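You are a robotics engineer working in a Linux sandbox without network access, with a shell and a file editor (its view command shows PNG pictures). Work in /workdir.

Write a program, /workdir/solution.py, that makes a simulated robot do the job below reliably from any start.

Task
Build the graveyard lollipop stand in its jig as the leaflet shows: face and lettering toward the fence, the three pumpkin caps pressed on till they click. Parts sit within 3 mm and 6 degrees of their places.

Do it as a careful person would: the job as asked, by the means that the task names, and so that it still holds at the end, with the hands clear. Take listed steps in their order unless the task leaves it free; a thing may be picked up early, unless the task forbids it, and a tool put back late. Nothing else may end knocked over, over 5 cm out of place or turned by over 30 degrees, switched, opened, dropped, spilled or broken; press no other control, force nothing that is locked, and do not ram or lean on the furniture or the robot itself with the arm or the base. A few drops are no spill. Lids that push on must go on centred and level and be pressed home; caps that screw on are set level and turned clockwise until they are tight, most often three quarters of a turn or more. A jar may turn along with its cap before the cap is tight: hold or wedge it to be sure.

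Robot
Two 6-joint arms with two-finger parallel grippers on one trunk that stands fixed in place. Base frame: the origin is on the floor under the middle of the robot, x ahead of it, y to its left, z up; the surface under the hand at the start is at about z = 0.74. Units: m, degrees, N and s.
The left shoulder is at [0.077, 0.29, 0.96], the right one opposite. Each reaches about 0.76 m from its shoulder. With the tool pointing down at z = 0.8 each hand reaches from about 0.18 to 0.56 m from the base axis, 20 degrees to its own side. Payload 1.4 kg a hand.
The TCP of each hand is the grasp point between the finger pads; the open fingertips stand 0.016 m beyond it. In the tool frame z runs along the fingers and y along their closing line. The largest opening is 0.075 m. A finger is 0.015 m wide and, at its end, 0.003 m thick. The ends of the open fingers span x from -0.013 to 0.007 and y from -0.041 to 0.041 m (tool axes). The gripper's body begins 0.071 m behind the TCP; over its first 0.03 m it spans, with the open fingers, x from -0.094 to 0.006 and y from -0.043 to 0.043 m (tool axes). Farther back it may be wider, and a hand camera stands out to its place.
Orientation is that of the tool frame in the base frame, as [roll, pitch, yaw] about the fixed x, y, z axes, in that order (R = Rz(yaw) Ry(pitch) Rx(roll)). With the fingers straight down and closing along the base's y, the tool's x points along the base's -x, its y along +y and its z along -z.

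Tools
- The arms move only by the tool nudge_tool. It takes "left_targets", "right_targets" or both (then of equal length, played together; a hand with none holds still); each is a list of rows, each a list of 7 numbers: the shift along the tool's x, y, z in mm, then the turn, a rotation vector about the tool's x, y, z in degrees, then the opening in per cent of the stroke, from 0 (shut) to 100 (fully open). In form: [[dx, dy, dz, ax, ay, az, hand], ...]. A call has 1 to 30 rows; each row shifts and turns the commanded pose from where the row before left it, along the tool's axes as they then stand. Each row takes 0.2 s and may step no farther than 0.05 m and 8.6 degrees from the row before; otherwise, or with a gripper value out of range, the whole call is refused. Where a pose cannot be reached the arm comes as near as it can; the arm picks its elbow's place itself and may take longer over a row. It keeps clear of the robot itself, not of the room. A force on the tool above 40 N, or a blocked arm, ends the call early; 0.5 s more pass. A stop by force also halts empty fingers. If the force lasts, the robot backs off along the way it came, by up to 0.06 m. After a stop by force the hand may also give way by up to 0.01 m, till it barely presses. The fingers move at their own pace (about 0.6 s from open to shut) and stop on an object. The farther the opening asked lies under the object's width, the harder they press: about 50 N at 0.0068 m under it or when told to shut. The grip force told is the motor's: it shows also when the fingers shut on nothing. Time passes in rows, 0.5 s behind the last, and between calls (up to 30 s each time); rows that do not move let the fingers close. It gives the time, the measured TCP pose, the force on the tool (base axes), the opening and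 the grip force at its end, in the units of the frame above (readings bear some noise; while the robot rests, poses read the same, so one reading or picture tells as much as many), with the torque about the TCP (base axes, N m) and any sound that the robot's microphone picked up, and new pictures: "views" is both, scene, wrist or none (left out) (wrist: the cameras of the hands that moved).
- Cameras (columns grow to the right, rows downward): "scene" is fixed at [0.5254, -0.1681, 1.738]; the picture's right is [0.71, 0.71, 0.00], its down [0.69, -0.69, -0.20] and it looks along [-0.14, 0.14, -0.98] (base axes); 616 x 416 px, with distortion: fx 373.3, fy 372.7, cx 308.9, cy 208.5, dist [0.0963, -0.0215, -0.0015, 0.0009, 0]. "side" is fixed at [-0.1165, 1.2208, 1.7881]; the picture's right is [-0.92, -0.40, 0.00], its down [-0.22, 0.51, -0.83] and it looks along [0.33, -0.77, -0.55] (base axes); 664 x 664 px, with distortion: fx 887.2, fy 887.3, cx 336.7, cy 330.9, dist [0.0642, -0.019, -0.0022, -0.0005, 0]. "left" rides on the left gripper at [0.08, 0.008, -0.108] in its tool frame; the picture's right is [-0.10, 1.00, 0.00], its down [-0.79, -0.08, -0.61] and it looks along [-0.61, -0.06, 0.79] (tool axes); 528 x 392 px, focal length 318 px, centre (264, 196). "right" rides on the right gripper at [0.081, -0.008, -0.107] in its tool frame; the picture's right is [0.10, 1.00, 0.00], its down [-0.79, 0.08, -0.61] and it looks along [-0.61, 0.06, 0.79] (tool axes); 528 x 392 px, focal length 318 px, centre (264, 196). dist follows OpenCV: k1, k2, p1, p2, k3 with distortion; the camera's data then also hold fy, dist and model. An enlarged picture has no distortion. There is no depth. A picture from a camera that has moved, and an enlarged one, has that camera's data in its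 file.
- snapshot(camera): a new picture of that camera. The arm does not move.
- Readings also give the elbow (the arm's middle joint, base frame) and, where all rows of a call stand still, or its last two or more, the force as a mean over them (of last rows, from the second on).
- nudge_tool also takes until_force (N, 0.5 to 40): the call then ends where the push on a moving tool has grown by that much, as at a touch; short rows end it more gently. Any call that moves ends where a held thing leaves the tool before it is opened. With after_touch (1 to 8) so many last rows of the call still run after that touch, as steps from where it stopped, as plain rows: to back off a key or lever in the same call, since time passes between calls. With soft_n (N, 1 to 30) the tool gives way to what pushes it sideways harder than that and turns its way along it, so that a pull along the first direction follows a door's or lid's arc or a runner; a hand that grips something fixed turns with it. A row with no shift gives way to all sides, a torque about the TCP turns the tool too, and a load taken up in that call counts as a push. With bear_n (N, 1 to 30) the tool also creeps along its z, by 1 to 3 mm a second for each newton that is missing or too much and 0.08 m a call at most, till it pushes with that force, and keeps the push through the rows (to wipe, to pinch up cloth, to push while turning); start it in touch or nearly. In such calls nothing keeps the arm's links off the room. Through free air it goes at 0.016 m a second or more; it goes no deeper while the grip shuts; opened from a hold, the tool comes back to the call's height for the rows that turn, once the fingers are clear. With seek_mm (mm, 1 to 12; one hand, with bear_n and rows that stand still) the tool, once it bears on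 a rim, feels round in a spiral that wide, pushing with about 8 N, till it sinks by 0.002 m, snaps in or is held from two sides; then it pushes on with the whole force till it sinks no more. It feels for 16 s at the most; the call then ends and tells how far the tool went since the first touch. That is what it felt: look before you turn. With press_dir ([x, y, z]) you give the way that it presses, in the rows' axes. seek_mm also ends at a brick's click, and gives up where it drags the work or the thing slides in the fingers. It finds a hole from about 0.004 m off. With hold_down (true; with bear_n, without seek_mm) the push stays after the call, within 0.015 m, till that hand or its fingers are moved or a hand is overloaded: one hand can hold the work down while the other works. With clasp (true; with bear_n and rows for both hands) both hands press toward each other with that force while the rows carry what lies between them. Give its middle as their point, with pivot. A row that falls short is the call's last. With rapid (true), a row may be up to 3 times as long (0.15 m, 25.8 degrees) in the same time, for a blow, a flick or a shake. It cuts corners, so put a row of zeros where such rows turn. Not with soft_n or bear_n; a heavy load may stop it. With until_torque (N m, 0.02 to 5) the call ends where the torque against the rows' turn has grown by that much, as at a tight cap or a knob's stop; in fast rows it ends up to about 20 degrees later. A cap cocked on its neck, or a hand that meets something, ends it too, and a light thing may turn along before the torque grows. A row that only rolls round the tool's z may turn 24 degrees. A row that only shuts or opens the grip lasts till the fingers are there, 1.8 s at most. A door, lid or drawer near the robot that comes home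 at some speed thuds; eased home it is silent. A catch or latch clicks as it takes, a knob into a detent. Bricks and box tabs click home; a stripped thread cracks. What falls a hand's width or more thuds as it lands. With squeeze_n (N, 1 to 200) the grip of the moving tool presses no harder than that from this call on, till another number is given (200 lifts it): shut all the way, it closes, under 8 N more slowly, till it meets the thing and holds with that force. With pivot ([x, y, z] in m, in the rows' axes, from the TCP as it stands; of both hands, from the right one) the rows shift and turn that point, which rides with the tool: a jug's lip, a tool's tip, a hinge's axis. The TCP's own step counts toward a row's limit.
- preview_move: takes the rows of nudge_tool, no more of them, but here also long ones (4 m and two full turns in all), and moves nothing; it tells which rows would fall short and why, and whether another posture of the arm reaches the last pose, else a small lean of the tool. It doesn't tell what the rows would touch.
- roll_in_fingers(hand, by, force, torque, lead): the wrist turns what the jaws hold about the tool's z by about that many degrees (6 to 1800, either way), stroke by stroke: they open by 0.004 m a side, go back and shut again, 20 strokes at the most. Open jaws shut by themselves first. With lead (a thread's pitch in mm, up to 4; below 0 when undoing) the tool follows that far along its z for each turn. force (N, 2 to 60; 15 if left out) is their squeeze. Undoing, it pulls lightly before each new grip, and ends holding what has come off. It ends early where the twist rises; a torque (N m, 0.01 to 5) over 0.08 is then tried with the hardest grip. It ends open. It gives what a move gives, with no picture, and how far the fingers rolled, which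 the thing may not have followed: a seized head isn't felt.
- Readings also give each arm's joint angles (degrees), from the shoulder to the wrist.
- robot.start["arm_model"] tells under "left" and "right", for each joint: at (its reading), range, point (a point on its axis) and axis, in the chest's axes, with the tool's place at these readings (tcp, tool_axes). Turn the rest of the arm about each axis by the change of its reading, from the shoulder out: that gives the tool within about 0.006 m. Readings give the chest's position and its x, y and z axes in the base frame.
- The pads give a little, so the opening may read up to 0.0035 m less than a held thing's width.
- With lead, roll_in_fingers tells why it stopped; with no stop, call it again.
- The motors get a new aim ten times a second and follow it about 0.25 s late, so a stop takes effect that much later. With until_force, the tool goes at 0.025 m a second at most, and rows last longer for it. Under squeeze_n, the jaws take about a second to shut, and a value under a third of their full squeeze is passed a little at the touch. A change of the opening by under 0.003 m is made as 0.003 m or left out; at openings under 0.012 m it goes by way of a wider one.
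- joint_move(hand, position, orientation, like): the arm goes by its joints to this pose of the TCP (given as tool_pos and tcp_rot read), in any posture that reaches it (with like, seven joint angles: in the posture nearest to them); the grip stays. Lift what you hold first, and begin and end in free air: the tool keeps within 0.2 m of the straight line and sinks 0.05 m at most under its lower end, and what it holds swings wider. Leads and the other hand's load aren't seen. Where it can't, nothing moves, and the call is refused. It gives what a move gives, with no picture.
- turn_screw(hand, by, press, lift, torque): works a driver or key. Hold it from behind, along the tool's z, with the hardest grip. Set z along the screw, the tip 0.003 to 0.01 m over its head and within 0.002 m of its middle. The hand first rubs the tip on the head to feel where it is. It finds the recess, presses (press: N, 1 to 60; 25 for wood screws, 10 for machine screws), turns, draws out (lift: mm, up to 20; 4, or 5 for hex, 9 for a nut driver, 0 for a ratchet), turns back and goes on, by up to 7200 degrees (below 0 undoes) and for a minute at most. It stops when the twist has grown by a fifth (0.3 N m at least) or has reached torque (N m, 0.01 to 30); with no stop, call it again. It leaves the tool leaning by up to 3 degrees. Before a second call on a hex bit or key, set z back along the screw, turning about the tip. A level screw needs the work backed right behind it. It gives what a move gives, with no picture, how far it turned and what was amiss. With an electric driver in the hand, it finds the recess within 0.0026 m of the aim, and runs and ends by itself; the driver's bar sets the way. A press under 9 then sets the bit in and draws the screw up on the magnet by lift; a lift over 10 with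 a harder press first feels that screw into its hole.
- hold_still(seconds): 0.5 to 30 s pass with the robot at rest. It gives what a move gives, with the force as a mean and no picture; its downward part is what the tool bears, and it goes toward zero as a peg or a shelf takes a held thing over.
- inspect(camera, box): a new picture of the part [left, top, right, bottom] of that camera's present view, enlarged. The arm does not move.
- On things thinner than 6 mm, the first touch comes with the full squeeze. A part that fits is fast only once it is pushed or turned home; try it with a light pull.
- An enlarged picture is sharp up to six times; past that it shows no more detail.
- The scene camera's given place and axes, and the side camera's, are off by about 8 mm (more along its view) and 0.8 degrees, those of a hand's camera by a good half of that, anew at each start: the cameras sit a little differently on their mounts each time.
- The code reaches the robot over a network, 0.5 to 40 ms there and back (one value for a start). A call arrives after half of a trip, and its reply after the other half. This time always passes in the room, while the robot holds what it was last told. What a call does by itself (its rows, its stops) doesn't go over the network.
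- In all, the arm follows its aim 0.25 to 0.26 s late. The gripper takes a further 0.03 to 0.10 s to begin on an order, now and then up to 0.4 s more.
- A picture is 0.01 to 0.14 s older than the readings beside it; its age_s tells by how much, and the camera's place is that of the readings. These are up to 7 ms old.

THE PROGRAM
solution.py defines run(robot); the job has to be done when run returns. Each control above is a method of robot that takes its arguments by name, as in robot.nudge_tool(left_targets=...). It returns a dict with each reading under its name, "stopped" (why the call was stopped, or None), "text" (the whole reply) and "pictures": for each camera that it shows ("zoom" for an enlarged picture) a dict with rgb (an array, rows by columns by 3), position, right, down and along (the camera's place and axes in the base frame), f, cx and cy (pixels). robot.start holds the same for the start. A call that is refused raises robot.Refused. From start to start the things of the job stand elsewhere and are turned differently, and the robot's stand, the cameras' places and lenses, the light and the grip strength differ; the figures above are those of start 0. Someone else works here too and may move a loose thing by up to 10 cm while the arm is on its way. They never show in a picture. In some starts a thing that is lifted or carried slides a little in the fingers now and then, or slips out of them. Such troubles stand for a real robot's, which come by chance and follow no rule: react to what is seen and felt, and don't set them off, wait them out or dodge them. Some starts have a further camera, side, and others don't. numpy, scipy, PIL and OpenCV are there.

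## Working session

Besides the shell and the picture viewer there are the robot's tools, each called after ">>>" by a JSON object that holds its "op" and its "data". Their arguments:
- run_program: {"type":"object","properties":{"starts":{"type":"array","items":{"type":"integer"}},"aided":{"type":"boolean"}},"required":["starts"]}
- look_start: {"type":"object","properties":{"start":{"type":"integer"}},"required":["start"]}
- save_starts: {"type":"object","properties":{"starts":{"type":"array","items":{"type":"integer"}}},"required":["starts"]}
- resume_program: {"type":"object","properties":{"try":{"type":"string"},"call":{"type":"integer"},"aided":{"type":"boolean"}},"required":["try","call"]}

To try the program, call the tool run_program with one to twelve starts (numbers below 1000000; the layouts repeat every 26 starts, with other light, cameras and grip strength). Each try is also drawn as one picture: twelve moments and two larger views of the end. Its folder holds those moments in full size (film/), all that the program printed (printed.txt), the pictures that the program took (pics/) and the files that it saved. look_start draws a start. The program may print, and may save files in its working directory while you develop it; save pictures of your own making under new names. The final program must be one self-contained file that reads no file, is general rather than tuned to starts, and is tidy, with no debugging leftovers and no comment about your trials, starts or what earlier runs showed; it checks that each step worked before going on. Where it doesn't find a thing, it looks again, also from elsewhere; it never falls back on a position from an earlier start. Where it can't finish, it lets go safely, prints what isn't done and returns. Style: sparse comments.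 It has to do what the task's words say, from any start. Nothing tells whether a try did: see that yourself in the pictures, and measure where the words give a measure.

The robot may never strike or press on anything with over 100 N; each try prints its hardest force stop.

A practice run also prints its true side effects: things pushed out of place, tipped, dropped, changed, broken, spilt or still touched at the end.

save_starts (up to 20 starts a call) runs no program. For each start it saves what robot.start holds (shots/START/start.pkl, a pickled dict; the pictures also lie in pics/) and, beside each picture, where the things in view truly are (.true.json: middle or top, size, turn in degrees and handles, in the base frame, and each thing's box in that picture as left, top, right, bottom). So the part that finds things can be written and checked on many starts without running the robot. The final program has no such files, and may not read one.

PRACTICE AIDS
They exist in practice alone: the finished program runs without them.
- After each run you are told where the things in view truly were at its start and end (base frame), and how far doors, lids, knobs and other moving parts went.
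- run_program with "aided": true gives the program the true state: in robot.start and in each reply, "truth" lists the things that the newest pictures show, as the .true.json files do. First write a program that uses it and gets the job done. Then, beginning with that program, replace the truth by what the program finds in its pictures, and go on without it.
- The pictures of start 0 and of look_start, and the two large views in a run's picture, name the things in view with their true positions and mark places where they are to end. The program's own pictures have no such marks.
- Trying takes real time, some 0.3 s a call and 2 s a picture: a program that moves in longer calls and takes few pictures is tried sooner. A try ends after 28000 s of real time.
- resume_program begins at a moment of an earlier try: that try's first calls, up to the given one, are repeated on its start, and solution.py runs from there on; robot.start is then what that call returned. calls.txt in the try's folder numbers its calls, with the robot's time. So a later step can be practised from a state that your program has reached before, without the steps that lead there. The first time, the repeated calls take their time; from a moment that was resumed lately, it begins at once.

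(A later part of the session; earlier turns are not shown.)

```bash
cd /workdir && cat src/90_run.py; grep -n "BENCH\b" src/*.py | head; cat dev/brief.sh
```

```text
# --------------------------------------------------------------------- job

class Job(Hands):
    """Works through the leaflet, checking each step and taking it up again where it fails."""

    def __init__(self, rig, survey, steps):
        super().__init__(rig, survey)
        self.steps = steps
        self.spurned = []

    def holder(self):
        return next((arm for arm in self.rig.arms if arm.held), None)

    def unused(self):
        return [part for part in self.survey.parts if not any(step.done and step.part is part for step in self.steps)]

    def near_place(self, step):
        return bool(step.part) and not step.part.lost and self.offset(step)[0] < 0.008

    def stand_back(self):
        for arm in self.rig.arms:
            if not arm.held:
                self.rig.park(arm)
        return True

    def refresh(self):
        """Clears the view and checks where the loose parts are."""
        self.stand_back()
        fitted = [step.part for step in self.steps if self.near_place(step)]
        self.survey.update(self.survey.view(), [part for part in self.unused() if part not in fitted])

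    def seek(self, part):
        """Goes over the bench with the hand cameras for a part that the scene camera does not show."""
        rig, spots = self.rig, self.survey.spots((-0.29, 0.2), (-0.33, 0.5), 0.15)
        low = zone(rig.base.pose, (-330, 250), (-420, 540), (-30, 70))
        rig.things.append(low)
        for spot in sorted(spots, key=lambda spot: spot[0] if part.pose is None else norm(spot - part.pose[:3, 3])):
            arm = self.nearer_arm(spot)
            with contextlib.suppress(*MISHAPS):
                self.watch(arm, spot + box_points((-0.06, -0.06, 0), (0.06, 0.06, 0.02)), (0.26, 0.34), elevation=65)
                self.survey.find(part, rig.look(arm))
            if not part.lost:
                break
        rig.things.remove(low)
        if part.lost:
            self.survey.phantoms.clear()
            self.presume_in_place(part, np.inf)
            raise Trouble(f'the {part.kind} is nowhere to be seen')

    def presume_in_place(self, part, within):
        """Has the next look for a part that was lost near its place begin there."""
        for step in self.steps:
            if step.part is part and part.handled and self.offset(step)[0] < step.rise + within:
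                part.put(self.nearest_goal(step))

    def recover(self):
        """Frees the hands after a mishap; a part that is still held stays in its hand."""
        rig = self.rig
        rig.wait()
        for arm in rig.arms:
            with contextlib.suppress(Trouble):
                if arm.held:
                    self.check_hold(arm)
            with contextlib.suppress(Trouble):
                if arm.held and arm.held.kind == 'cap' and rig.clicked:
                    next(step for step in self.steps if step.part is arm.held).clicked = True
                    self.let_go(arm, arm.span + RELEASE_PLAY)
                elif not arm.held and not arm.opening:
                    self.let_go(arm, arm.width + RELEASE_PLAY)
                elif arm.stopped:
                    rig.line(arm, shift(z=0.025) @ arm.pose if arm.held else arm.pose @ shift(z=-0.03))
            arm.stopped = False
        rig.clicked = False
        for part in self.survey.parts:
            if part.slipped:
                part.slipped = False
                self.presume_in_place(part, 0.01)

    def attempt(self, tries, task, *arguments):
        """Repeats a task until it reports success; tells whether it did."""
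        self.spurned = []
        for _ in range(tries):
            try:
                if task(*arguments):
                    return True
            except MISHAPS as trouble:
                print(trouble)
                if not isinstance(trouble, Trouble): print('Traceback', _tb.format_exc()[-500:])  # dev
                self.recover()
        return False

    # Bringing parts within easy reach

    def rough_grip(self, part):
        """Any grip that gets the part off the bench, with less room round the fingers if need be."""
        for fit in (PICK_PLAY,), *TIGHT_FITS:
            cost, grip = easiest_grip(self.rig, part, self.rig.loose(part), self.spurned, fit)
            skew = (cost > 2.4 or self.spurned) and fit[0] == PICK_PLAY and stretched_grip(self.rig, part)
            print('      rough', fit, round(cost, 1))  # dev
            if skew or np.isfinite(cost):
                return skew or grip
        raise Trouble(f'no way to take the {part.kind}')

    def shut_in(self, part):
        """Whether the parts that come before this one would leave no good way to take it."""
        base = self.rig.base.pose
        if part.lost or apply(inv(base) @ part.pose, part.shape.middle)[0] < 0:
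            return False
        last = max(k for k, step in enumerate(self.steps) if step.kind == part.kind)
        built = [Thing(step.kind, base @ step.at) for step in self.steps[:last] if not step.done]
        return easiest_grip(self.rig, part, self.rig.loose(part) + built)[0] > 2.8

    def bring_forward(self, step):
        """Moves a part of the step's kind, if one would be shut in, to the front of the bench."""
        arm = self.holder()
        if not arm:
            self.refresh()
            parts = [part for part in self.unused() if part.kind == step.kind]
            for part in parts:
                if part.lost and part.handled:
                    self.seek(part)
            part = next(filter(self.shut_in, parts), None)
            if not part:
                return True
            views = self.examine(part)
            grip = self.rough_grip(part)
            self.spurned.append(grip)
            self.pick(part, grip, views)
            self.spurned, arm = [], grip.arm
        planner = Planner(self.rig, arm.held, step)
        self.present(arm, planner)
        self.set_down(arm, planner)
        return False

    # Building

    def offset(self, step):
        """How far the part's middle is from its place, and by how many degrees it is turned."""
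        part, place, turns = step.part, self.rig.base.pose @ step.at, PINCHES[step.kind][1]
        turned = (angle(part.pose[:3, 2], UP) if turns is ROUND
                  else norm(twist(inv(place @ rz(turns)) @ part.pose)[:, 3:], axis=1).min() / DEG)
        return norm(apply(part.pose, part.shape.middle) - apply(place, part.shape.middle)), turned

    def nearest_goal(self, step):
        goals = step.goal(self.rig.base.pose) @ rz(PINCHES[step.kind][1])
        return goals[norm(twist(inv(goals) @ step.part.pose)[:, 3:], axis=1).argmin()]

    def sits(self, step):
        distance, turned = self.offset(step)
        self.trace('result', distance, step.part.pose, self.rig.base.pose @ step.at, self.rig.arms[0])  # dev
        if step.kind == 'cap':
            return distance < ((2.7 if step.reseats < 2 else 4.6) if step.clicked else 1.8 * (step.reseats > 2)) * MM
        if step.reseats > 3:
            return distance < 4.6 * MM and turned < 5.8
        if step.kind in STICK_HOLES:
            return distance < 4.6 * MM and turned < 3.95
        return distance < 2.7 * MM and turned < 5.8

    def check(self, step):
        part = step.part
        return self.fit(part, self.seated(part), self.stereo(step, surround(part, 0.006))) and self.sits(step)

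    def choose(self, step):
        """Gives the step the handiest part of its kind."""
        parts = [part for part in self.unused() if part.kind == step.kind]
        found = [part for part in parts if not part.lost]
        if len(found) > 1:
            found.sort(key=lambda part: Planner(self.rig, part, step).pick()[0])
        step.part = (found or parts)[0]

    def may_relay(self, step):
        return step.kind not in RACK_PLACES and step.relays < 2

    def fetch(self, step, views):
        """Takes the step's part from the bench."""
        part, step.clicked = step.part, False
        planner = Planner(self.rig, part, step)
        cost, grip = planner.pick(spurned=self.spurned)
        rough = not grip or cost > 6.5 and self.may_relay(step)
        grip = self.rough_grip(part) if rough else grip
        self.spurned.append(grip)
        self.pick(part, grip, views)
        self.spurned = []
        if rough:
            self.present(grip.arm, planner)

    def reseat(self, step, views):
        """Grips a part that is nearly in its place and presses it down; if that did not help before, draws it out."""
        rig, part = self.rig, step.part
        if PINCHES[step.kind][1] is ROUND:
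            part.put(part.pose @ rz(-heading(inv(rig.base.pose) @ part.pose)))
        goal = self.nearest_goal(step)
        draw = step.reseats % 2 == 1 and not step.clicked and norm((part.pose - goal)[:3, 3]) > 3.5 * MM
        step.reseats += 1
        lift = step.rise + 2 * HOVER if draw else 0.0
        grip = Planner(rig, part, step).pick(lift, self.spurned, goal)[1]
        if not grip:
            raise Trouble(f'no way to get at the {part.kind}')
        self.spurned.append(grip)
        self.pick(part, grip, views, lift)
        if not draw:
            self.attend(grip.arm, step, goal)
            self.lower(grip.arm, step, goal, 1.5 * MM)
            self.release(grip.arm, step)

    def release(self, arm, step):
        if step.kind in STICK_HOLES:
            self.plumb(arm, step)
        self.let_go(arm, arm.span + RELEASE_PLAY, step.kind not in STICK_HOLES)
        self.rig.clicked = False

    def place(self, arm, step):
        """Puts the held part in, passing it between the hands as far as needed; or sets it down for a new grip."""
        for _ in range(8):
            planner = Planner(self.rig, step.part, step)
            cost, turn = planner.direct(arm)
            way = planner.onward(arm.hold(), cost)
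            if (way[0] if way else cost) > (5.2 if self.may_relay(step) else 50):
                break
            if way:
                arm = self.hand_over(*way[1:])
            elif self.insert(arm, step, turn):
                self.release(arm, step)
                return True
        step.relays += 1
        self.set_down(arm, planner)
        return False

    def build(self, step):
        """One go at a step; tells whether its part now sits in place."""
        if not self.holder():
            self.refresh()
            if not step.part:
                self.choose(step)
            if step.part.lost:
                self.seek(step.part)
            views = self.examine(step.part, self.near_place(step))
            if self.sits(step):
                return True
            distance, turned = self.offset(step)
            if distance < step.rise + HOVER and turned < 15:
                self.reseat(step, views)
                if not self.holder():
                    return self.check(step)
            else:
                self.fetch(step, views)
        if self.holder().held is not step.part:
            raise Trouble('a hand is not free')
        return self.place(self.holder(), step) and self.check(step)

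    def review(self):
        """Looks over the finished parts that carry no others and notes which of them no longer sit in place."""
        done = [step for step in self.steps if step.done]
        rig, steps = self.rig, [step for step in done if not any(step in later.on for later in done)]
        X = np.vstack([skin_of(step.part)[::3] for step in steps])
        views, rays = {}, []
        for arm in rig.arms:
            self.watch(arm, X, (0.27, 0.34), rays, [step.part for step in steps], 50)
            rays.append((arm.pose @ arm.lens)[:3, 3] - X.mean(0))
        for arm in rig.arms:
            views[arm] = self.base_views(arm, X)[0]
        for step in steps:
            part = step.part
            close = [rig.enlarge(arm.hand, view, surround(part, 0.008)) or view for arm, view in views.items()]
            step.doubted = not (self.fit(part, self.seated(part), close) and self.sits(step))
        return True

    def confirm(self, step):
        self.examine(step.part, True)
        return self.sits(step)

    def mend(self):
        """Sets right the finished parts that have shifted, and then looks them over once more."""
        for _ in range(2):
            if any(step.done for step in self.steps) and not self.holder():
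                self.attempt(3, self.review)
            doubted = [step for step in self.steps if step.doubted]
            for step in doubted:
                step.reseats, step.doubted = min(step.reseats, 2), False
                step.done = self.attempt(1, self.confirm, step)
            shifted = [step for step in doubted if not step.done]
            for step in shifted:
                step.done = self.attempt(8, self.build, step)
                self.empty_hands()
            if not shifted:
                break

    def work(self):
        for step in {step.kind: step for step in self.steps if step.kind in STRETCHES}.values():
            if any(self.shut_in(part) for part in self.unused() if part.kind == step.kind):
                self.attempt(10, self.bring_forward, step)
                self.empty_hands()
        for step in [step for step in self.steps if not step.done]:
            self.begin(step)  # dev
            for again in range(3):
                if again or step.kind in ('ghost', 'rail'):
                    self.empty_hands()
                    self.mend()
                step.done = all(under.done for under in step.on) and self.attempt(7, self.build, step)
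                if step.done:
                    break
            else:
                if 'WHICH' in globals(): print('Not d: step', step.kind); self.empty_hands(); continue  # dev
                return
        self.mend()

    def empty_hands(self):
        """Puts down whatever is still held."""
        for _ in range(3):
            if self.holder():
                self.recover()
            arm = self.holder()
            if arm:
                step = next(step for step in self.steps if step.kind == arm.held.kind)
                with contextlib.suppress(*MISHAPS):
                    self.set_down(arm, Planner(self.rig, arm.held, step))


def prepare(robot, steps):
    """Finds the base, calibrates the arms against it and surveys the bench."""
    rig = Rig(robot)
    unseen = [zone(np.eye(4), (170, 1000), (-700, 700), (700, 890))]
    rig.things += unseen
    for posture in (PARKED, RAISED, PARKED):
        for arm in rig.arms:
            rig.move(arm, posture)
        picture = straightened(robot.snapshot(camera='scene')['pictures']['scene'])
        found = find_base(picture)
        if found:
            break
    else:
        raise Trouble('the base is not to be seen')
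    base, balance = found
    rig.things.remove(unseen[0])
    rig.first_base, rig.base = base, Thing('base', base)
    unseen = [zone(base, (130, 500), (-400, 700), (0, 400)), zone(base, (-500, 500), (-500, -400), (0, 900)),
              zone(base, (-330, 500), (-500, 700), (-30, 45)), zone(base, (-250, 150), (-500, -140), (-30, 130))]
    rig.things += [rig.base, *unseen]
    for arm in rig.arms:
        calibrate(rig, arm)
        rig.park(arm)
    rig.things = [thing for thing in rig.things if thing not in unseen] + surroundings(rig.base.pose)
    camera = rig.base.pose @ inv(base) @ camera_pose(picture)
    job = Job(rig, Survey(rig, [Thing(step.kind) for step in steps], camera, balance), steps)
    job.refresh()
    return job


def run(robot):
    steps = leaflet_steps()
    try:
        job = prepare(robot, steps)
        try:
            job.work()
        finally:
            job.empty_hands()
            job.attempt(3, job.stand_back)
    except MISHAPS as trouble:
        print(trouble)
    left = [step.kind for step in steps if not step.done]
    print('Not done: ' + ', '.join(left) if left else 'The stand is built.')
src/60_bench.py:4:BENCH = (-0.37, 0.24), (-0.42, 0.54)
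src/65_survey.py:153:        view = mosaic(rig.robot, View(picture, eye), self.spots(*BENCH, 0.02))
src/65_survey.py:196:        spots, turns = self.spots(*BENCH, 0.003, self.supports()), LOOKS[part.kind][2]
src/65_survey.py:220:        spots = self.spots(*BENCH, 0.004) + 0.025 * UP
#!/bin/bash
# brief.sh run fromRegex toRegex : compact trace
/workdir/dev/show.sh $1 1 9000 "fit .*base|find |survey|checkpoint|let_go|shut|push|${4:-xxx}" | awk -v a="$2" -v b="$3" '$0~a{p=1} p&&$0~b{exit} p' | sed 's/F \[[^]]*\]//; s/ z \[.*//; s/hover \[[^]]*\]/hov/' | cut -c1-100 | awk '/ fit /{printf "%s:%s%s ",$2,substr($3,1,2),substr($5,2,3); next} {print}'
```

```bash
cd /workdir && cat src/80_job.py
```

```text
# ---------------------------------------------------------------- handling

SQUEEZE, SEATING, PRESSES = 40, 4, (10, 17, 23, 29, 34)
LETTERING = {'round': (26, 50), 'pointed': (26, 50), 'cross': (43, 55), 'ghost': (55, 81)}


def surround(part, pad=0.012):
    return apply(part.pose, box_points(part.shape.low - pad, part.shape.high + pad))


def skin_of(part):
    return apply(part.pose, SKINS[part.kind][::4])


def faces_back(part, views, blockers):
    """Whether the views show the part's lettering, or its blank side, the other way round than its pose has it."""
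    y, z = np.meshgrid(np.arange(-15, 15, 0.5), np.arange(*LETTERING[part.kind], 0.5))
    most, wrong = 900 if part.racked else 400, False
    for view in views:
        origin = view.eye.pose[:3, 3]
        side = np.sign(apply(inv(part.pose), origin)[0])
        X = apply(part.pose, np.stack([4.5 * side + 0 * y, y, z], -1) * MM)
        uv = view.project(X)
        area = cv2.contourArea(uv[[0, 0, -1, -1], [0, -1, -1, 0]].astype(np.float32))
        covered = hidden(origin, X[::4, ::4].reshape(-1, 3), [*blockers, *view.eye.blockers]).mean()
        if area > most and view.shows(uv).all() and covered < 0.05:
            strokes = cv2.morphologyEx(sample(view.logs, uv).mean(2), cv2.MORPH_BLACKHAT, np.ones((17, 17), np.uint8))
            darkness = np.percentile(strokes, 92)
            most, wrong = area, darkness < 0.16 if side < 0 else darkness > 0.25
            print('      strokes', part.kind, side, round(area), np.percentile(strokes, 92))  # dev
    return wrong


class Hands:
    """Looking at parts, and taking, passing, setting down and inserting them."""

    def __init__(self, rig, survey):
        self.rig, self.survey = rig, survey

    # Seeing

    def views_of(self, arm, X):
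        """The hand camera's picture, and an enlarged one of the points X."""
        view = self.rig.look(arm)
        close = self.rig.enlarge(arm.hand, view, X)
        return [view, close] if close else [view]

    def base_views(self, arm, X):
        """Views whose camera pose is corrected by what they show of the base."""
        rig, views = self.rig, self.views_of(arm, X)
        sight(views[0].eye, rig.base.shape, rig.base.pose, views, rig.blockers(rig.base))
        return views

    def vantage(self, arm, X, distances, unlike=(), but=(), elevation=45, keep_off=()):
        """A posture whose camera sees the points X well, from another side than the directions unlike."""
        rig, other, middle = self.rig, self.rig.other(arm), X.mean(0)
        q = np.vstack([rig.vantages(arm, middle, span, count, (-25, 75))
                       for span, count in ((distances, 2500), ((distances[1], 0.5), 800))])
        lenses = (arm.forward(q) @ arm.lens)[:, :3, 3]
        rays = unit(lenses - middle)
        cost = (arm.strain(q) + ((angle(rays, UP) - 90 + elevation) / 30) ** 2 + 7 * norm(lenses - middle, axis=1)
                + 0.7 * norm((q - arm.q) * LEVER, axis=1))
        for ray in unlike:
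            cost += 3 * (rays @ unit(ray)) ** 4
        free = []
        for batch in np.array_split(np.argsort(cost), len(q) // 200 + 1):
            batch = batch[rig.clearance(arm, q[batch], WIDE, apart=0.015) > 0.015]
            for posture in keep_off:
                batch = batch[gap_to_spheres(*arm.spheres(q[batch], WIDE), *other.spheres(posture)) > 0.02]
            free += list(batch)
            if len(free) > 100:
                break
        if not free:
            raise Trouble('no place to look from')
        spheres = arm_at(other, keep_off[0] if len(keep_off) else other.q, other.width)
        blockers = rig.blockers(*but)
        return q[min(free[:150], key=lambda k: cost[k] + 6 * (shaded(lenses[k], X, spheres, RADII)
                                                             | hidden(lenses[k], X, blockers)).mean())]

    def watch(self, arm, *where, **how):
        self.rig.set_opening(arm, WIDE)
        self.rig.move(arm, self.vantage(arm, *where, **how))

    def nearer_arm(self, point):
        return min(self.rig.arms, key=lambda arm: norm(point - mount(arm.hand)))

    def fit(self, part, guess, views, least=0.5):
        """Sets a resting part's pose from the views if they show it."""
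        fit = Fit(part.shape, guess, views, self.rig.blockers(part))
        if fit.support < least or fit.points < 25:
            return None
        part.put(fit.pose)
        return fit

    def expect(self, part, guess, views, least=0.5):
        if not self.fit(part, guess, views, least):
            part.lost = True
            raise Trouble(f'the {part.kind} is not where it was')

    def resting(self, part, mm, turn):
        return Guess(part.pose, (mm, mm, 2.0), (2, 2, turn), frame(None, apply(part.pose, part.shape.middle)))

    def seated(self, part):
        return Guess(part.pose, (1, 1, 1), (3, 3, 1.5), part.pose)

    def examine(self, part, in_place=False):
        """Looks at a resting part from two sides and settles how it lies. Returns the views."""
        rig, kind, skin = self.rig, part.kind, skin_of(part)
        arm, at = self.nearer_arm(skin.mean(0)), apply(part.pose, anchor(kind))
        views, wide, poses, blockers = [], [], [part.pose], rig.blockers(part)
        for elevation in (58, 40):
            self.watch(arm, skin, (0.2, 0.3), [view.eye.pose[:3, 3] - skin.mean(0) for view in wide], [part], elevation)
            new = self.views_of(arm, surround(part, 0.035 if part.evidence else 0.02))
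            views, wide = views + new, wide + new[:1]
        if part.evidence:
            evidence = [Evidence(kind, view, self.survey.solids(part)) for view in wide]
            found = tumbled_poses(kind, apply(part.pose, facets(kind)[0].mean(0)), [part.evidence, *evidence])[0]
            poses += found + [pose @ rz(180) for pose in found if kind == 'ghost']
        if not (part.racked or in_place):
            x, y = grid(*[np.arange(-0.02, 0.0201, 0.002)] * 2)
            supports = self.survey.supports()
            spots = at + np.c_[x, y, 0 * x]
            spots[:, 2] = ground_level(spots, supports)
            if kind == 'rail':
                spots = np.vstack([spots, spots * (1, 1, 0) + part.pose[2, 3] * UP])
            found = likely_poses(part, views[0], spots, blockers, LOOKS[kind][2], count=4)
            poses += [draped(kind, pose, supports) for pose in found]
        fit = best_fit(part, poses, views, blockers, (4, 4, 2), (4, 4, 4))
        if not fit:
            part.lost = True
            self.survey.phantoms += [] if in_place else [(kind, at)]
            raise Trouble(f'the {kind} is not where it seemed to be')
        part.put(fit.pose)
        if kind in LETTERING and faces_back(part, views, blockers):
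            part.put(part.pose @ rz(180))
        return views

    def find_held(self, arm, views):
        """Measures how the part sits in the fingers, where it may have slid."""
        self.check_hold(arm)
        part, pose, best = arm.held, arm.held.pose, None
        for mm, degrees, particles in ((1.5, 2.5, 1500), (5, 8, 1500), (10, 20, 3000), (12, 45, 8000)):
            guess = Guess(pose, (mm, 1.5, mm), (2 + degrees / 4, degrees, 2 + degrees / 4), arm.pose)
            blockers = self.rig.blockers(part)
            fit = Fit(part.shape, guess, views, blockers, search(part.shape, guess, views, blockers, particles))
            if fit.points >= 25 and fit.support > (best.support + 0.04 if best else 0.45):
                best = fit
            if best and best.support > 0.76 - degrees / 100:
                break
        if not best:
            raise Trouble(f'the {part.kind} is not to be made out in the hand')
        part.pose, arm.grip = best.pose, inv(arm.pose) @ best.pose

    def check_hold(self, arm):
        if arm.width < max(min(0.4 * arm.span, arm.span - 0.0035), 0.0008):
            part, arm.held = arm.held, None
            part.lost = part.slipped = True
            raise Trouble(f'the {part.kind} has slipped out')

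    # Taking and letting go

    def pick(self, part, grip, views, lift=LIFT):
        """Takes a part that has been examined in the views."""
        close = self.stand_off(part, grip)
        self.expect(part, self.resting(part, 3, 2), close, 0.4)
        self.expect(part, self.resting(part, 2, 2), views + close)
        self.close_in(part, grip)
        if grip.arm.q[2] < 55 and self.fit(part, self.resting(part, 1.5, 1), self.own_views(grip.arm, part), 0.7):
            self.rig.settle(grip.arm, part.pose @ grip.pose, 0.8 * MM, 2, fade=1.2)
        self.take(part, grip)
        if lift:
            self.rig.line(grip.arm, shift(z=lift) @ grip.arm.pose, 0.005)
            self.check_hold(grip.arm)

    def stand_off(self, part, grip):
        """Brings the hand before its grip and returns its views."""
        rig, arm = self.rig, grip.arm
        q = arm.inverse(part.pose @ grip.pose @ shift(z=-APPROACH))
        if not np.isfinite(q).all():
            raise Trouble(f'the {part.kind} is out of reach')
        roomy = rig.clearance(arm, q[None], WIDE, apart=0 if rig.other(arm).held else -1)[0] > 0.008
        rig.set_opening(arm, WIDE if roomy else grip.width + grip.play)
        rig.move(arm, q)
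        return self.own_views(arm, part)

    def own_views(self, arm, part):
        """Views whose camera pose is taken as read, so that the part is placed relative to the hand."""
        views = self.views_of(arm, surround(part, 0.006))
        views[0].eye.guess = Guess(views[0].eye.pose)
        return views

    def close_in(self, part, grip):
        rig, arm, tool = self.rig, grip.arm, part.pose @ grip.pose
        rig.set_opening(arm, grip.width + grip.play)
        rig.settle(arm, tool @ shift(z=-APPROACH), 3 * MM, 1)
        rig.settle(arm, tool @ shift(z=-0.02), 1.0 * MM, 2)
        rig.settle(arm, tool, 0.8 * MM, 2, fade=1.2)

    def take(self, part, grip):
        rig, arm, tool = self.rig, grip.arm, part.pose @ grip.pose
        off = twist(inv(tool) @ arm.pose) * (1, 0, 1, 0, 1, 0)
        rig.set_opening(arm, 0, squeeze_n=SQUEEZE)
        rig.wait()
        self.trace('shut', off[:3], arm.pose, tool, arm)  # dev
        askew = grip.settled is not grip.pose
        if not max(grip.width - 0.0045, 0.001) < arm.width < grip.width + (0.009 if askew else 0.003):
            self.let_go(arm, grip.width + grip.play)
            raise Trouble(f'no proper hold of the {part.kind}')
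        giver = rig.other(arm)
        arm.held, arm.grip, arm.span = part, inv(grip.settled @ motion(off)), grip.width
        part.racked, part.handled, part.evidence = False, True, None
        if giver.held:
            giver.held = None
            self.let_go(giver, giver.span + RELEASE_PLAY)
        else:
            part.past = self.survey.latest, part.pose
        part.put(arm.pose @ arm.grip)

    def let_go(self, arm, opening, loaded=True):
        """Takes the load off the fingers, opens them and draws back along them."""
        rig = self.rig
        if loaded:
            rig.line(arm, arm.pose)
        tool, arm.held = arm.pose, None
        rig.set_opening(arm, opening + 0.002)
        rig.settle(arm, tool, 1.5 * MM, 1, fade=1.0)
        rig.line(arm, arm.reachable(tool @ shift(z=-np.linspace(0, APPROACH, 7)))[-1], 0.006)

    def show(self, arm, pose):
        """Holds the part before the other hand's camera and measures the grip. Returns the views."""
        part, watcher = arm.held, self.rig.other(arm)
        self.rig.move(arm, arm.inverse(pose))
        self.check_hold(arm)
        skin = skin_of(part)
        self.watch(watcher, skin, (0.18, 0.26), [(arm.pose @ arm.lens)[:3, 3] - skin.mean(0)], [part], 35)
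        views = self.views_of(arm, surround(part)) + self.views_of(watcher, surround(part))
        self.find_held(arm, views)
        return views

    def present(self, arm, planner):
        """Shows the part in an easy pose that is near the hand's own."""
        poses = planner.easy[arm]
        poses = poses[np.argsort(norm(twist(inv(arm.pose) @ poses) * (3, 3, 3, 1, 1, 1), axis=1))[:40]]
        room = self.rig.clearance(arm, arm.inverse(poses), apart=-1)
        self.show(arm, poses[np.minimum(room, 0.02).argmax()])

    def hand_over(self, grip, pose):
        """Passes the part into the grip, unless it has slid too far for that. Returns the arm that holds it."""
        giver = self.rig.other(grip.arm)
        part, before = giver.held, giver.grip
        views = self.show(giver, pose)
        if hands_gap(giver.hold(), grip) < 0 or norm(twist(inv(before) @ giver.grip)[3:]) > 8 * DEG:
            return giver
        before = giver.grip
        close = self.stand_off(part, grip)
        self.find_held(giver, close)
        if norm(twist(inv(before) @ giver.grip) * (1, 1, 1, 0.04, 0.04, 0.04)) > 0.006:
            return giver
        self.find_held(giver, views + close)
        self.close_in(part, grip)
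        self.take(part, grip)
        return grip.arm

    def set_down(self, arm, planner):
        """Puts the held part on a free piece of the bench."""
        rig, part = self.rig, arm.held
        pose = planner.resting_place(arm)
        if pose is None:
            raise Trouble(f'nowhere to put the {part.kind} down')
        tool = pose @ inv(arm.grip)
        rig.move(arm, arm.inverse(shift(z=LIFT) @ tool))
        self.check_hold(arm)
        rig.settle(arm, shift(z=0.004) @ tool)
        rig.line(arm, shift(z=-0.003) @ tool, 0.0015, fade=0.6)
        self.trace('down', 0, part.pose, pose, arm)  # dev
        self.let_go(arm, arm.span + RELEASE_PLAY)
        part.put(shift(z=TABLE_Z - apply(pose, np.vstack(part.shape.corners))[:, 2].min()) @ pose)

    # Inserting

    def mouth(self, step, goal):
        """Points round the spot where the part enters."""
        shape = SHAPES[step.kind]
        half = np.array([0.008, 0.112 if step.kind == 'rail' else min(shape.high[1], 0.016)])
        z = step.rise + shape.low[2]
        return apply(goal, box_points((*-half, z + 0.001), (*half, z + 0.02)))

    def stereo(self, step, X, earlier=()):
        """Both hands' views of the points X, tied to the base and to the parts that the step builds on."""
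        views = [*earlier, *(view for arm in self.rig.arms for view in self.base_views(arm, X))]
        for under in step.on:
            fit = self.fit(under.part, self.seated(under.part), views)
            if fit and len(step.on) == 1:
                for eye, pose in fit.eyes.items():
                    eye.guess = Guess(pose, 0.3, 0.03)
        return views

    def attend(self, arm, step, goal, anew=False):
        """Sets the other hand to watch the spot where the held part enters, out of this arm's way."""
        watcher = self.rig.other(arm)
        tools = goal @ shift(z=np.array([step.rise + HOVER, step.rise / 2, 0])) @ inv(arm.grip)
        keep_off = arm.inverse(np.concatenate([tools, tools[-1:] @ shift(z=-APPROACH)]))
        if np.isnan(keep_off[2]).any():
            raise Trouble(f'the place of the {step.kind} is out of reach')
        pushes = np.linspace(0, PRESSES[-1] if step.kind == 'cap' else 2 * SEATING, 5)[1:, None]
        keep_off = np.vstack([keep_off, keep_off[2] + pushes * arm.lean(keep_off[2], goal[:3, 3])])
        X, skin = self.mouth(step, goal), SKINS[step.kind]
        foot = skin[skin[:, 2] < skin[:, 2].min() + 0.016][::3]
        if step.kind in STICK_HOLES:
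            foot = np.stack(grid((-6, 0, 6), (-6, 0, 6), np.arange(0, 70, 12)), 1) * MM
        foot = apply(goal @ shift(z=step.rise + HOVER), foot)
        lenses = [tools[0] @ arm.lens] + [watcher.pose @ watcher.lens] * anew
        self.watch(watcher, np.vstack([X, foot]), (0.18, 0.32), [lens[:3, 3] - X.mean(0) for lens in lenses],
                   [arm.held], 40, keep_off[np.isfinite(keep_off).all(1)])

    def insert(self, arm, step, turn):
        """Lines the held part up over its place and lowers it; tells whether it went home."""
        rig, part = self.rig, arm.held

        def goal():
            return step.goal(rig.base.pose) @ turn

        def tool(height):
            return goal() @ shift(z=height) @ inv(arm.grip)

        q = arm.inverse(np.array([tool(step.rise + height) for height in (0.016, 0.008)]))
        if np.isnan(q).any(1).all():
            raise Trouble(f'the place of the {part.kind} is out of reach')
        rig.move(arm, q[np.isnan(q).any(1).argmin()])
        self.check_hold(arm)
        X = self.mouth(step, goal())
        tip = np.array([0, 0, part.shape.low[2]])
        self.attend(arm, step, goal())
        for missed, radius in enumerate((1.5, 2.5, 3.5, 4.5)):
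            for _ in range(5):
                before, earlier = arm.grip, []
                if missed:
                    earlier = self.base_views(rig.other(arm), X)
                    self.attend(arm, step, goal(), anew=True)
                if rig.miss(arm, tool(step.rise)) > 0.05:
                    return False
                self.find_held(arm, self.stereo(step, X, earlier))
                slid = norm(twist(inv(before) @ arm.grip) * (1, 1, 1, 0.04, 0.04, 0.04)) > 0.003
                if slid and np.isinf(held_costs(arm, goal()[None], rig.loose(), step.rise + HOVER)[0]):
                    return False
                off = apply(inv(goal()) @ part.pose, tip) - tip
                self.trace('hover', off, part.pose, goal(), arm)  # dev
                if norm(off[:2]) < 1.4 * MM and off[2] < step.rise + 2 * HOVER:
                    break
                rig.settle(arm, tool(step.rise + HOVER), 0.4 * MM)
            if self.lower(arm, step, goal(), radius * MM):
                return True
            rig.line(arm, tool(step.rise + HOVER), 0.004)
            rig.settle(arm, tool(step.rise + HOVER))
        raise Trouble(f'the {part.kind} does not go in')

    def lower(self, arm, step, goal, radius):
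        """Lowers the held part along the goal's axis, circling where it catches; tells whether it is down."""
        rig, part = self.rig, arm.held

        def height():
            return (inv(goal) @ part.pose)[2, 3]

        def tool(level):
            return goal @ shift(z=level) @ inv(arm.grip)

        catches = 0
        rig.clicked = False
        while catches < 3:
            before = height()
            level = max(before - 0.009, -0.005)
            rig.line(arm, tool(level), 0.0015, fade=0.4)
            self.trace('lower', level, part.pose, goal, arm)  # dev
            if height() < (0.005 if step.kind == 'cap' else 0.0015):
                break
            if height() > before - 0.002:
                caught = height()
                self.circle(arm, tool(caught), radius, 0.007 + 0.003 * catches)
                self.trace('circle', caught, part.pose, goal, arm)  # dev
                catches += 1 if height() < caught - 0.002 else 2
        if step.kind == 'cap' and height() < step.rise - 0.002:
            self.press_home(arm, step)
            return True
        return height() < 0.004 and (inv(goal) @ self.push(arm, SEATING))[2, 3] < 0.003

    def circle(self, arm, tool, radius, sink):
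        """A spiral out and back about the tool pose, under a downward push that is spent after sinking so far."""
        t = np.linspace(0, 1, 56)
        r, a = radius * np.interp(t, (0, 0.8, 1), (0.2, 1, 0)), t * 14 * np.pi
        path = arm.inverse(shift(r * np.cos(a), r * np.sin(a)) @ tool)
        if np.isnan(path).any():
            raise Trouble('out of reach')
        lean = arm.lean(arm.q, apply(arm.held.pose, (0, 0, arm.held.shape.low[2])))
        lean *= sink / (arm.pose[2, 3] - arm.forward(arm.q + lean)[2, 3])
        self.rig.follow(arm, path + lean * np.interp(t, (0, 0.05, 0.9, 1), (0.3, 1, 1, 0.3))[:, None], 1.0, 0.4)

    def push(self, arm, force):
        """Pushes the held part straight down and eases off again. Returns the part's pose under the push."""
        q, rows = arm.q, int(force / 3) + 2
        ramp = np.linspace(0, force, rows + 1)[1:, None]
        with contextlib.suppress(Trouble):
            self.rig.follow(arm, q + ramp * arm.lean(q, arm.held.pose[:3, 3]), 0.7, 0.4)
        self.trace('push', force, arm.pose, arm.pose, arm)  # dev
        pushed, eased = arm.held.pose, q + (arm.q - q) * SEATING / force
        self.rig.follow(arm, np.linspace(arm.commanded, eased, rows // 2 + 2)[1:], 0.7, 0.8)
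        return pushed

    def press_home(self, arm, step):
        for force in PRESSES:
            if not self.rig.clicked:
                self.push(arm, force)
        step.clicked |= self.rig.clicked

    def plumb(self, arm, step):
        """Stands a lollipop upright in its hole, where it has play, and lets it come to rest between the fingers."""
        rig, part, ball = self.rig, arm.held, anchor(step.kind)
        for moves_left in (3, 2, 1, 0):
            self.find_held(arm, self.stereo(step, surround(part, 0.004)))
            top, goal = apply(part.pose, ball), apply(step.goal(rig.base.pose), ball + MM * UP)
            self.trace('plumb', top - goal, part.pose, step.goal(rig.base.pose), arm)  # dev
            if norm((top - goal) * (1, 1, 0.3)) < 0.7 * MM or not moves_left:
                break
            rig.line(arm, shift(*goal) @ swing(part.pose[:3, 2], UP) @ shift(*-top) @ arm.pose, 0.001)
        rig.send(arm, np.array([arm.aim] * 4), squeeze_n=3)
        arm.held = None
        rig.set_opening(arm, arm.width + 0.0032)
        rig.wait(2)
```

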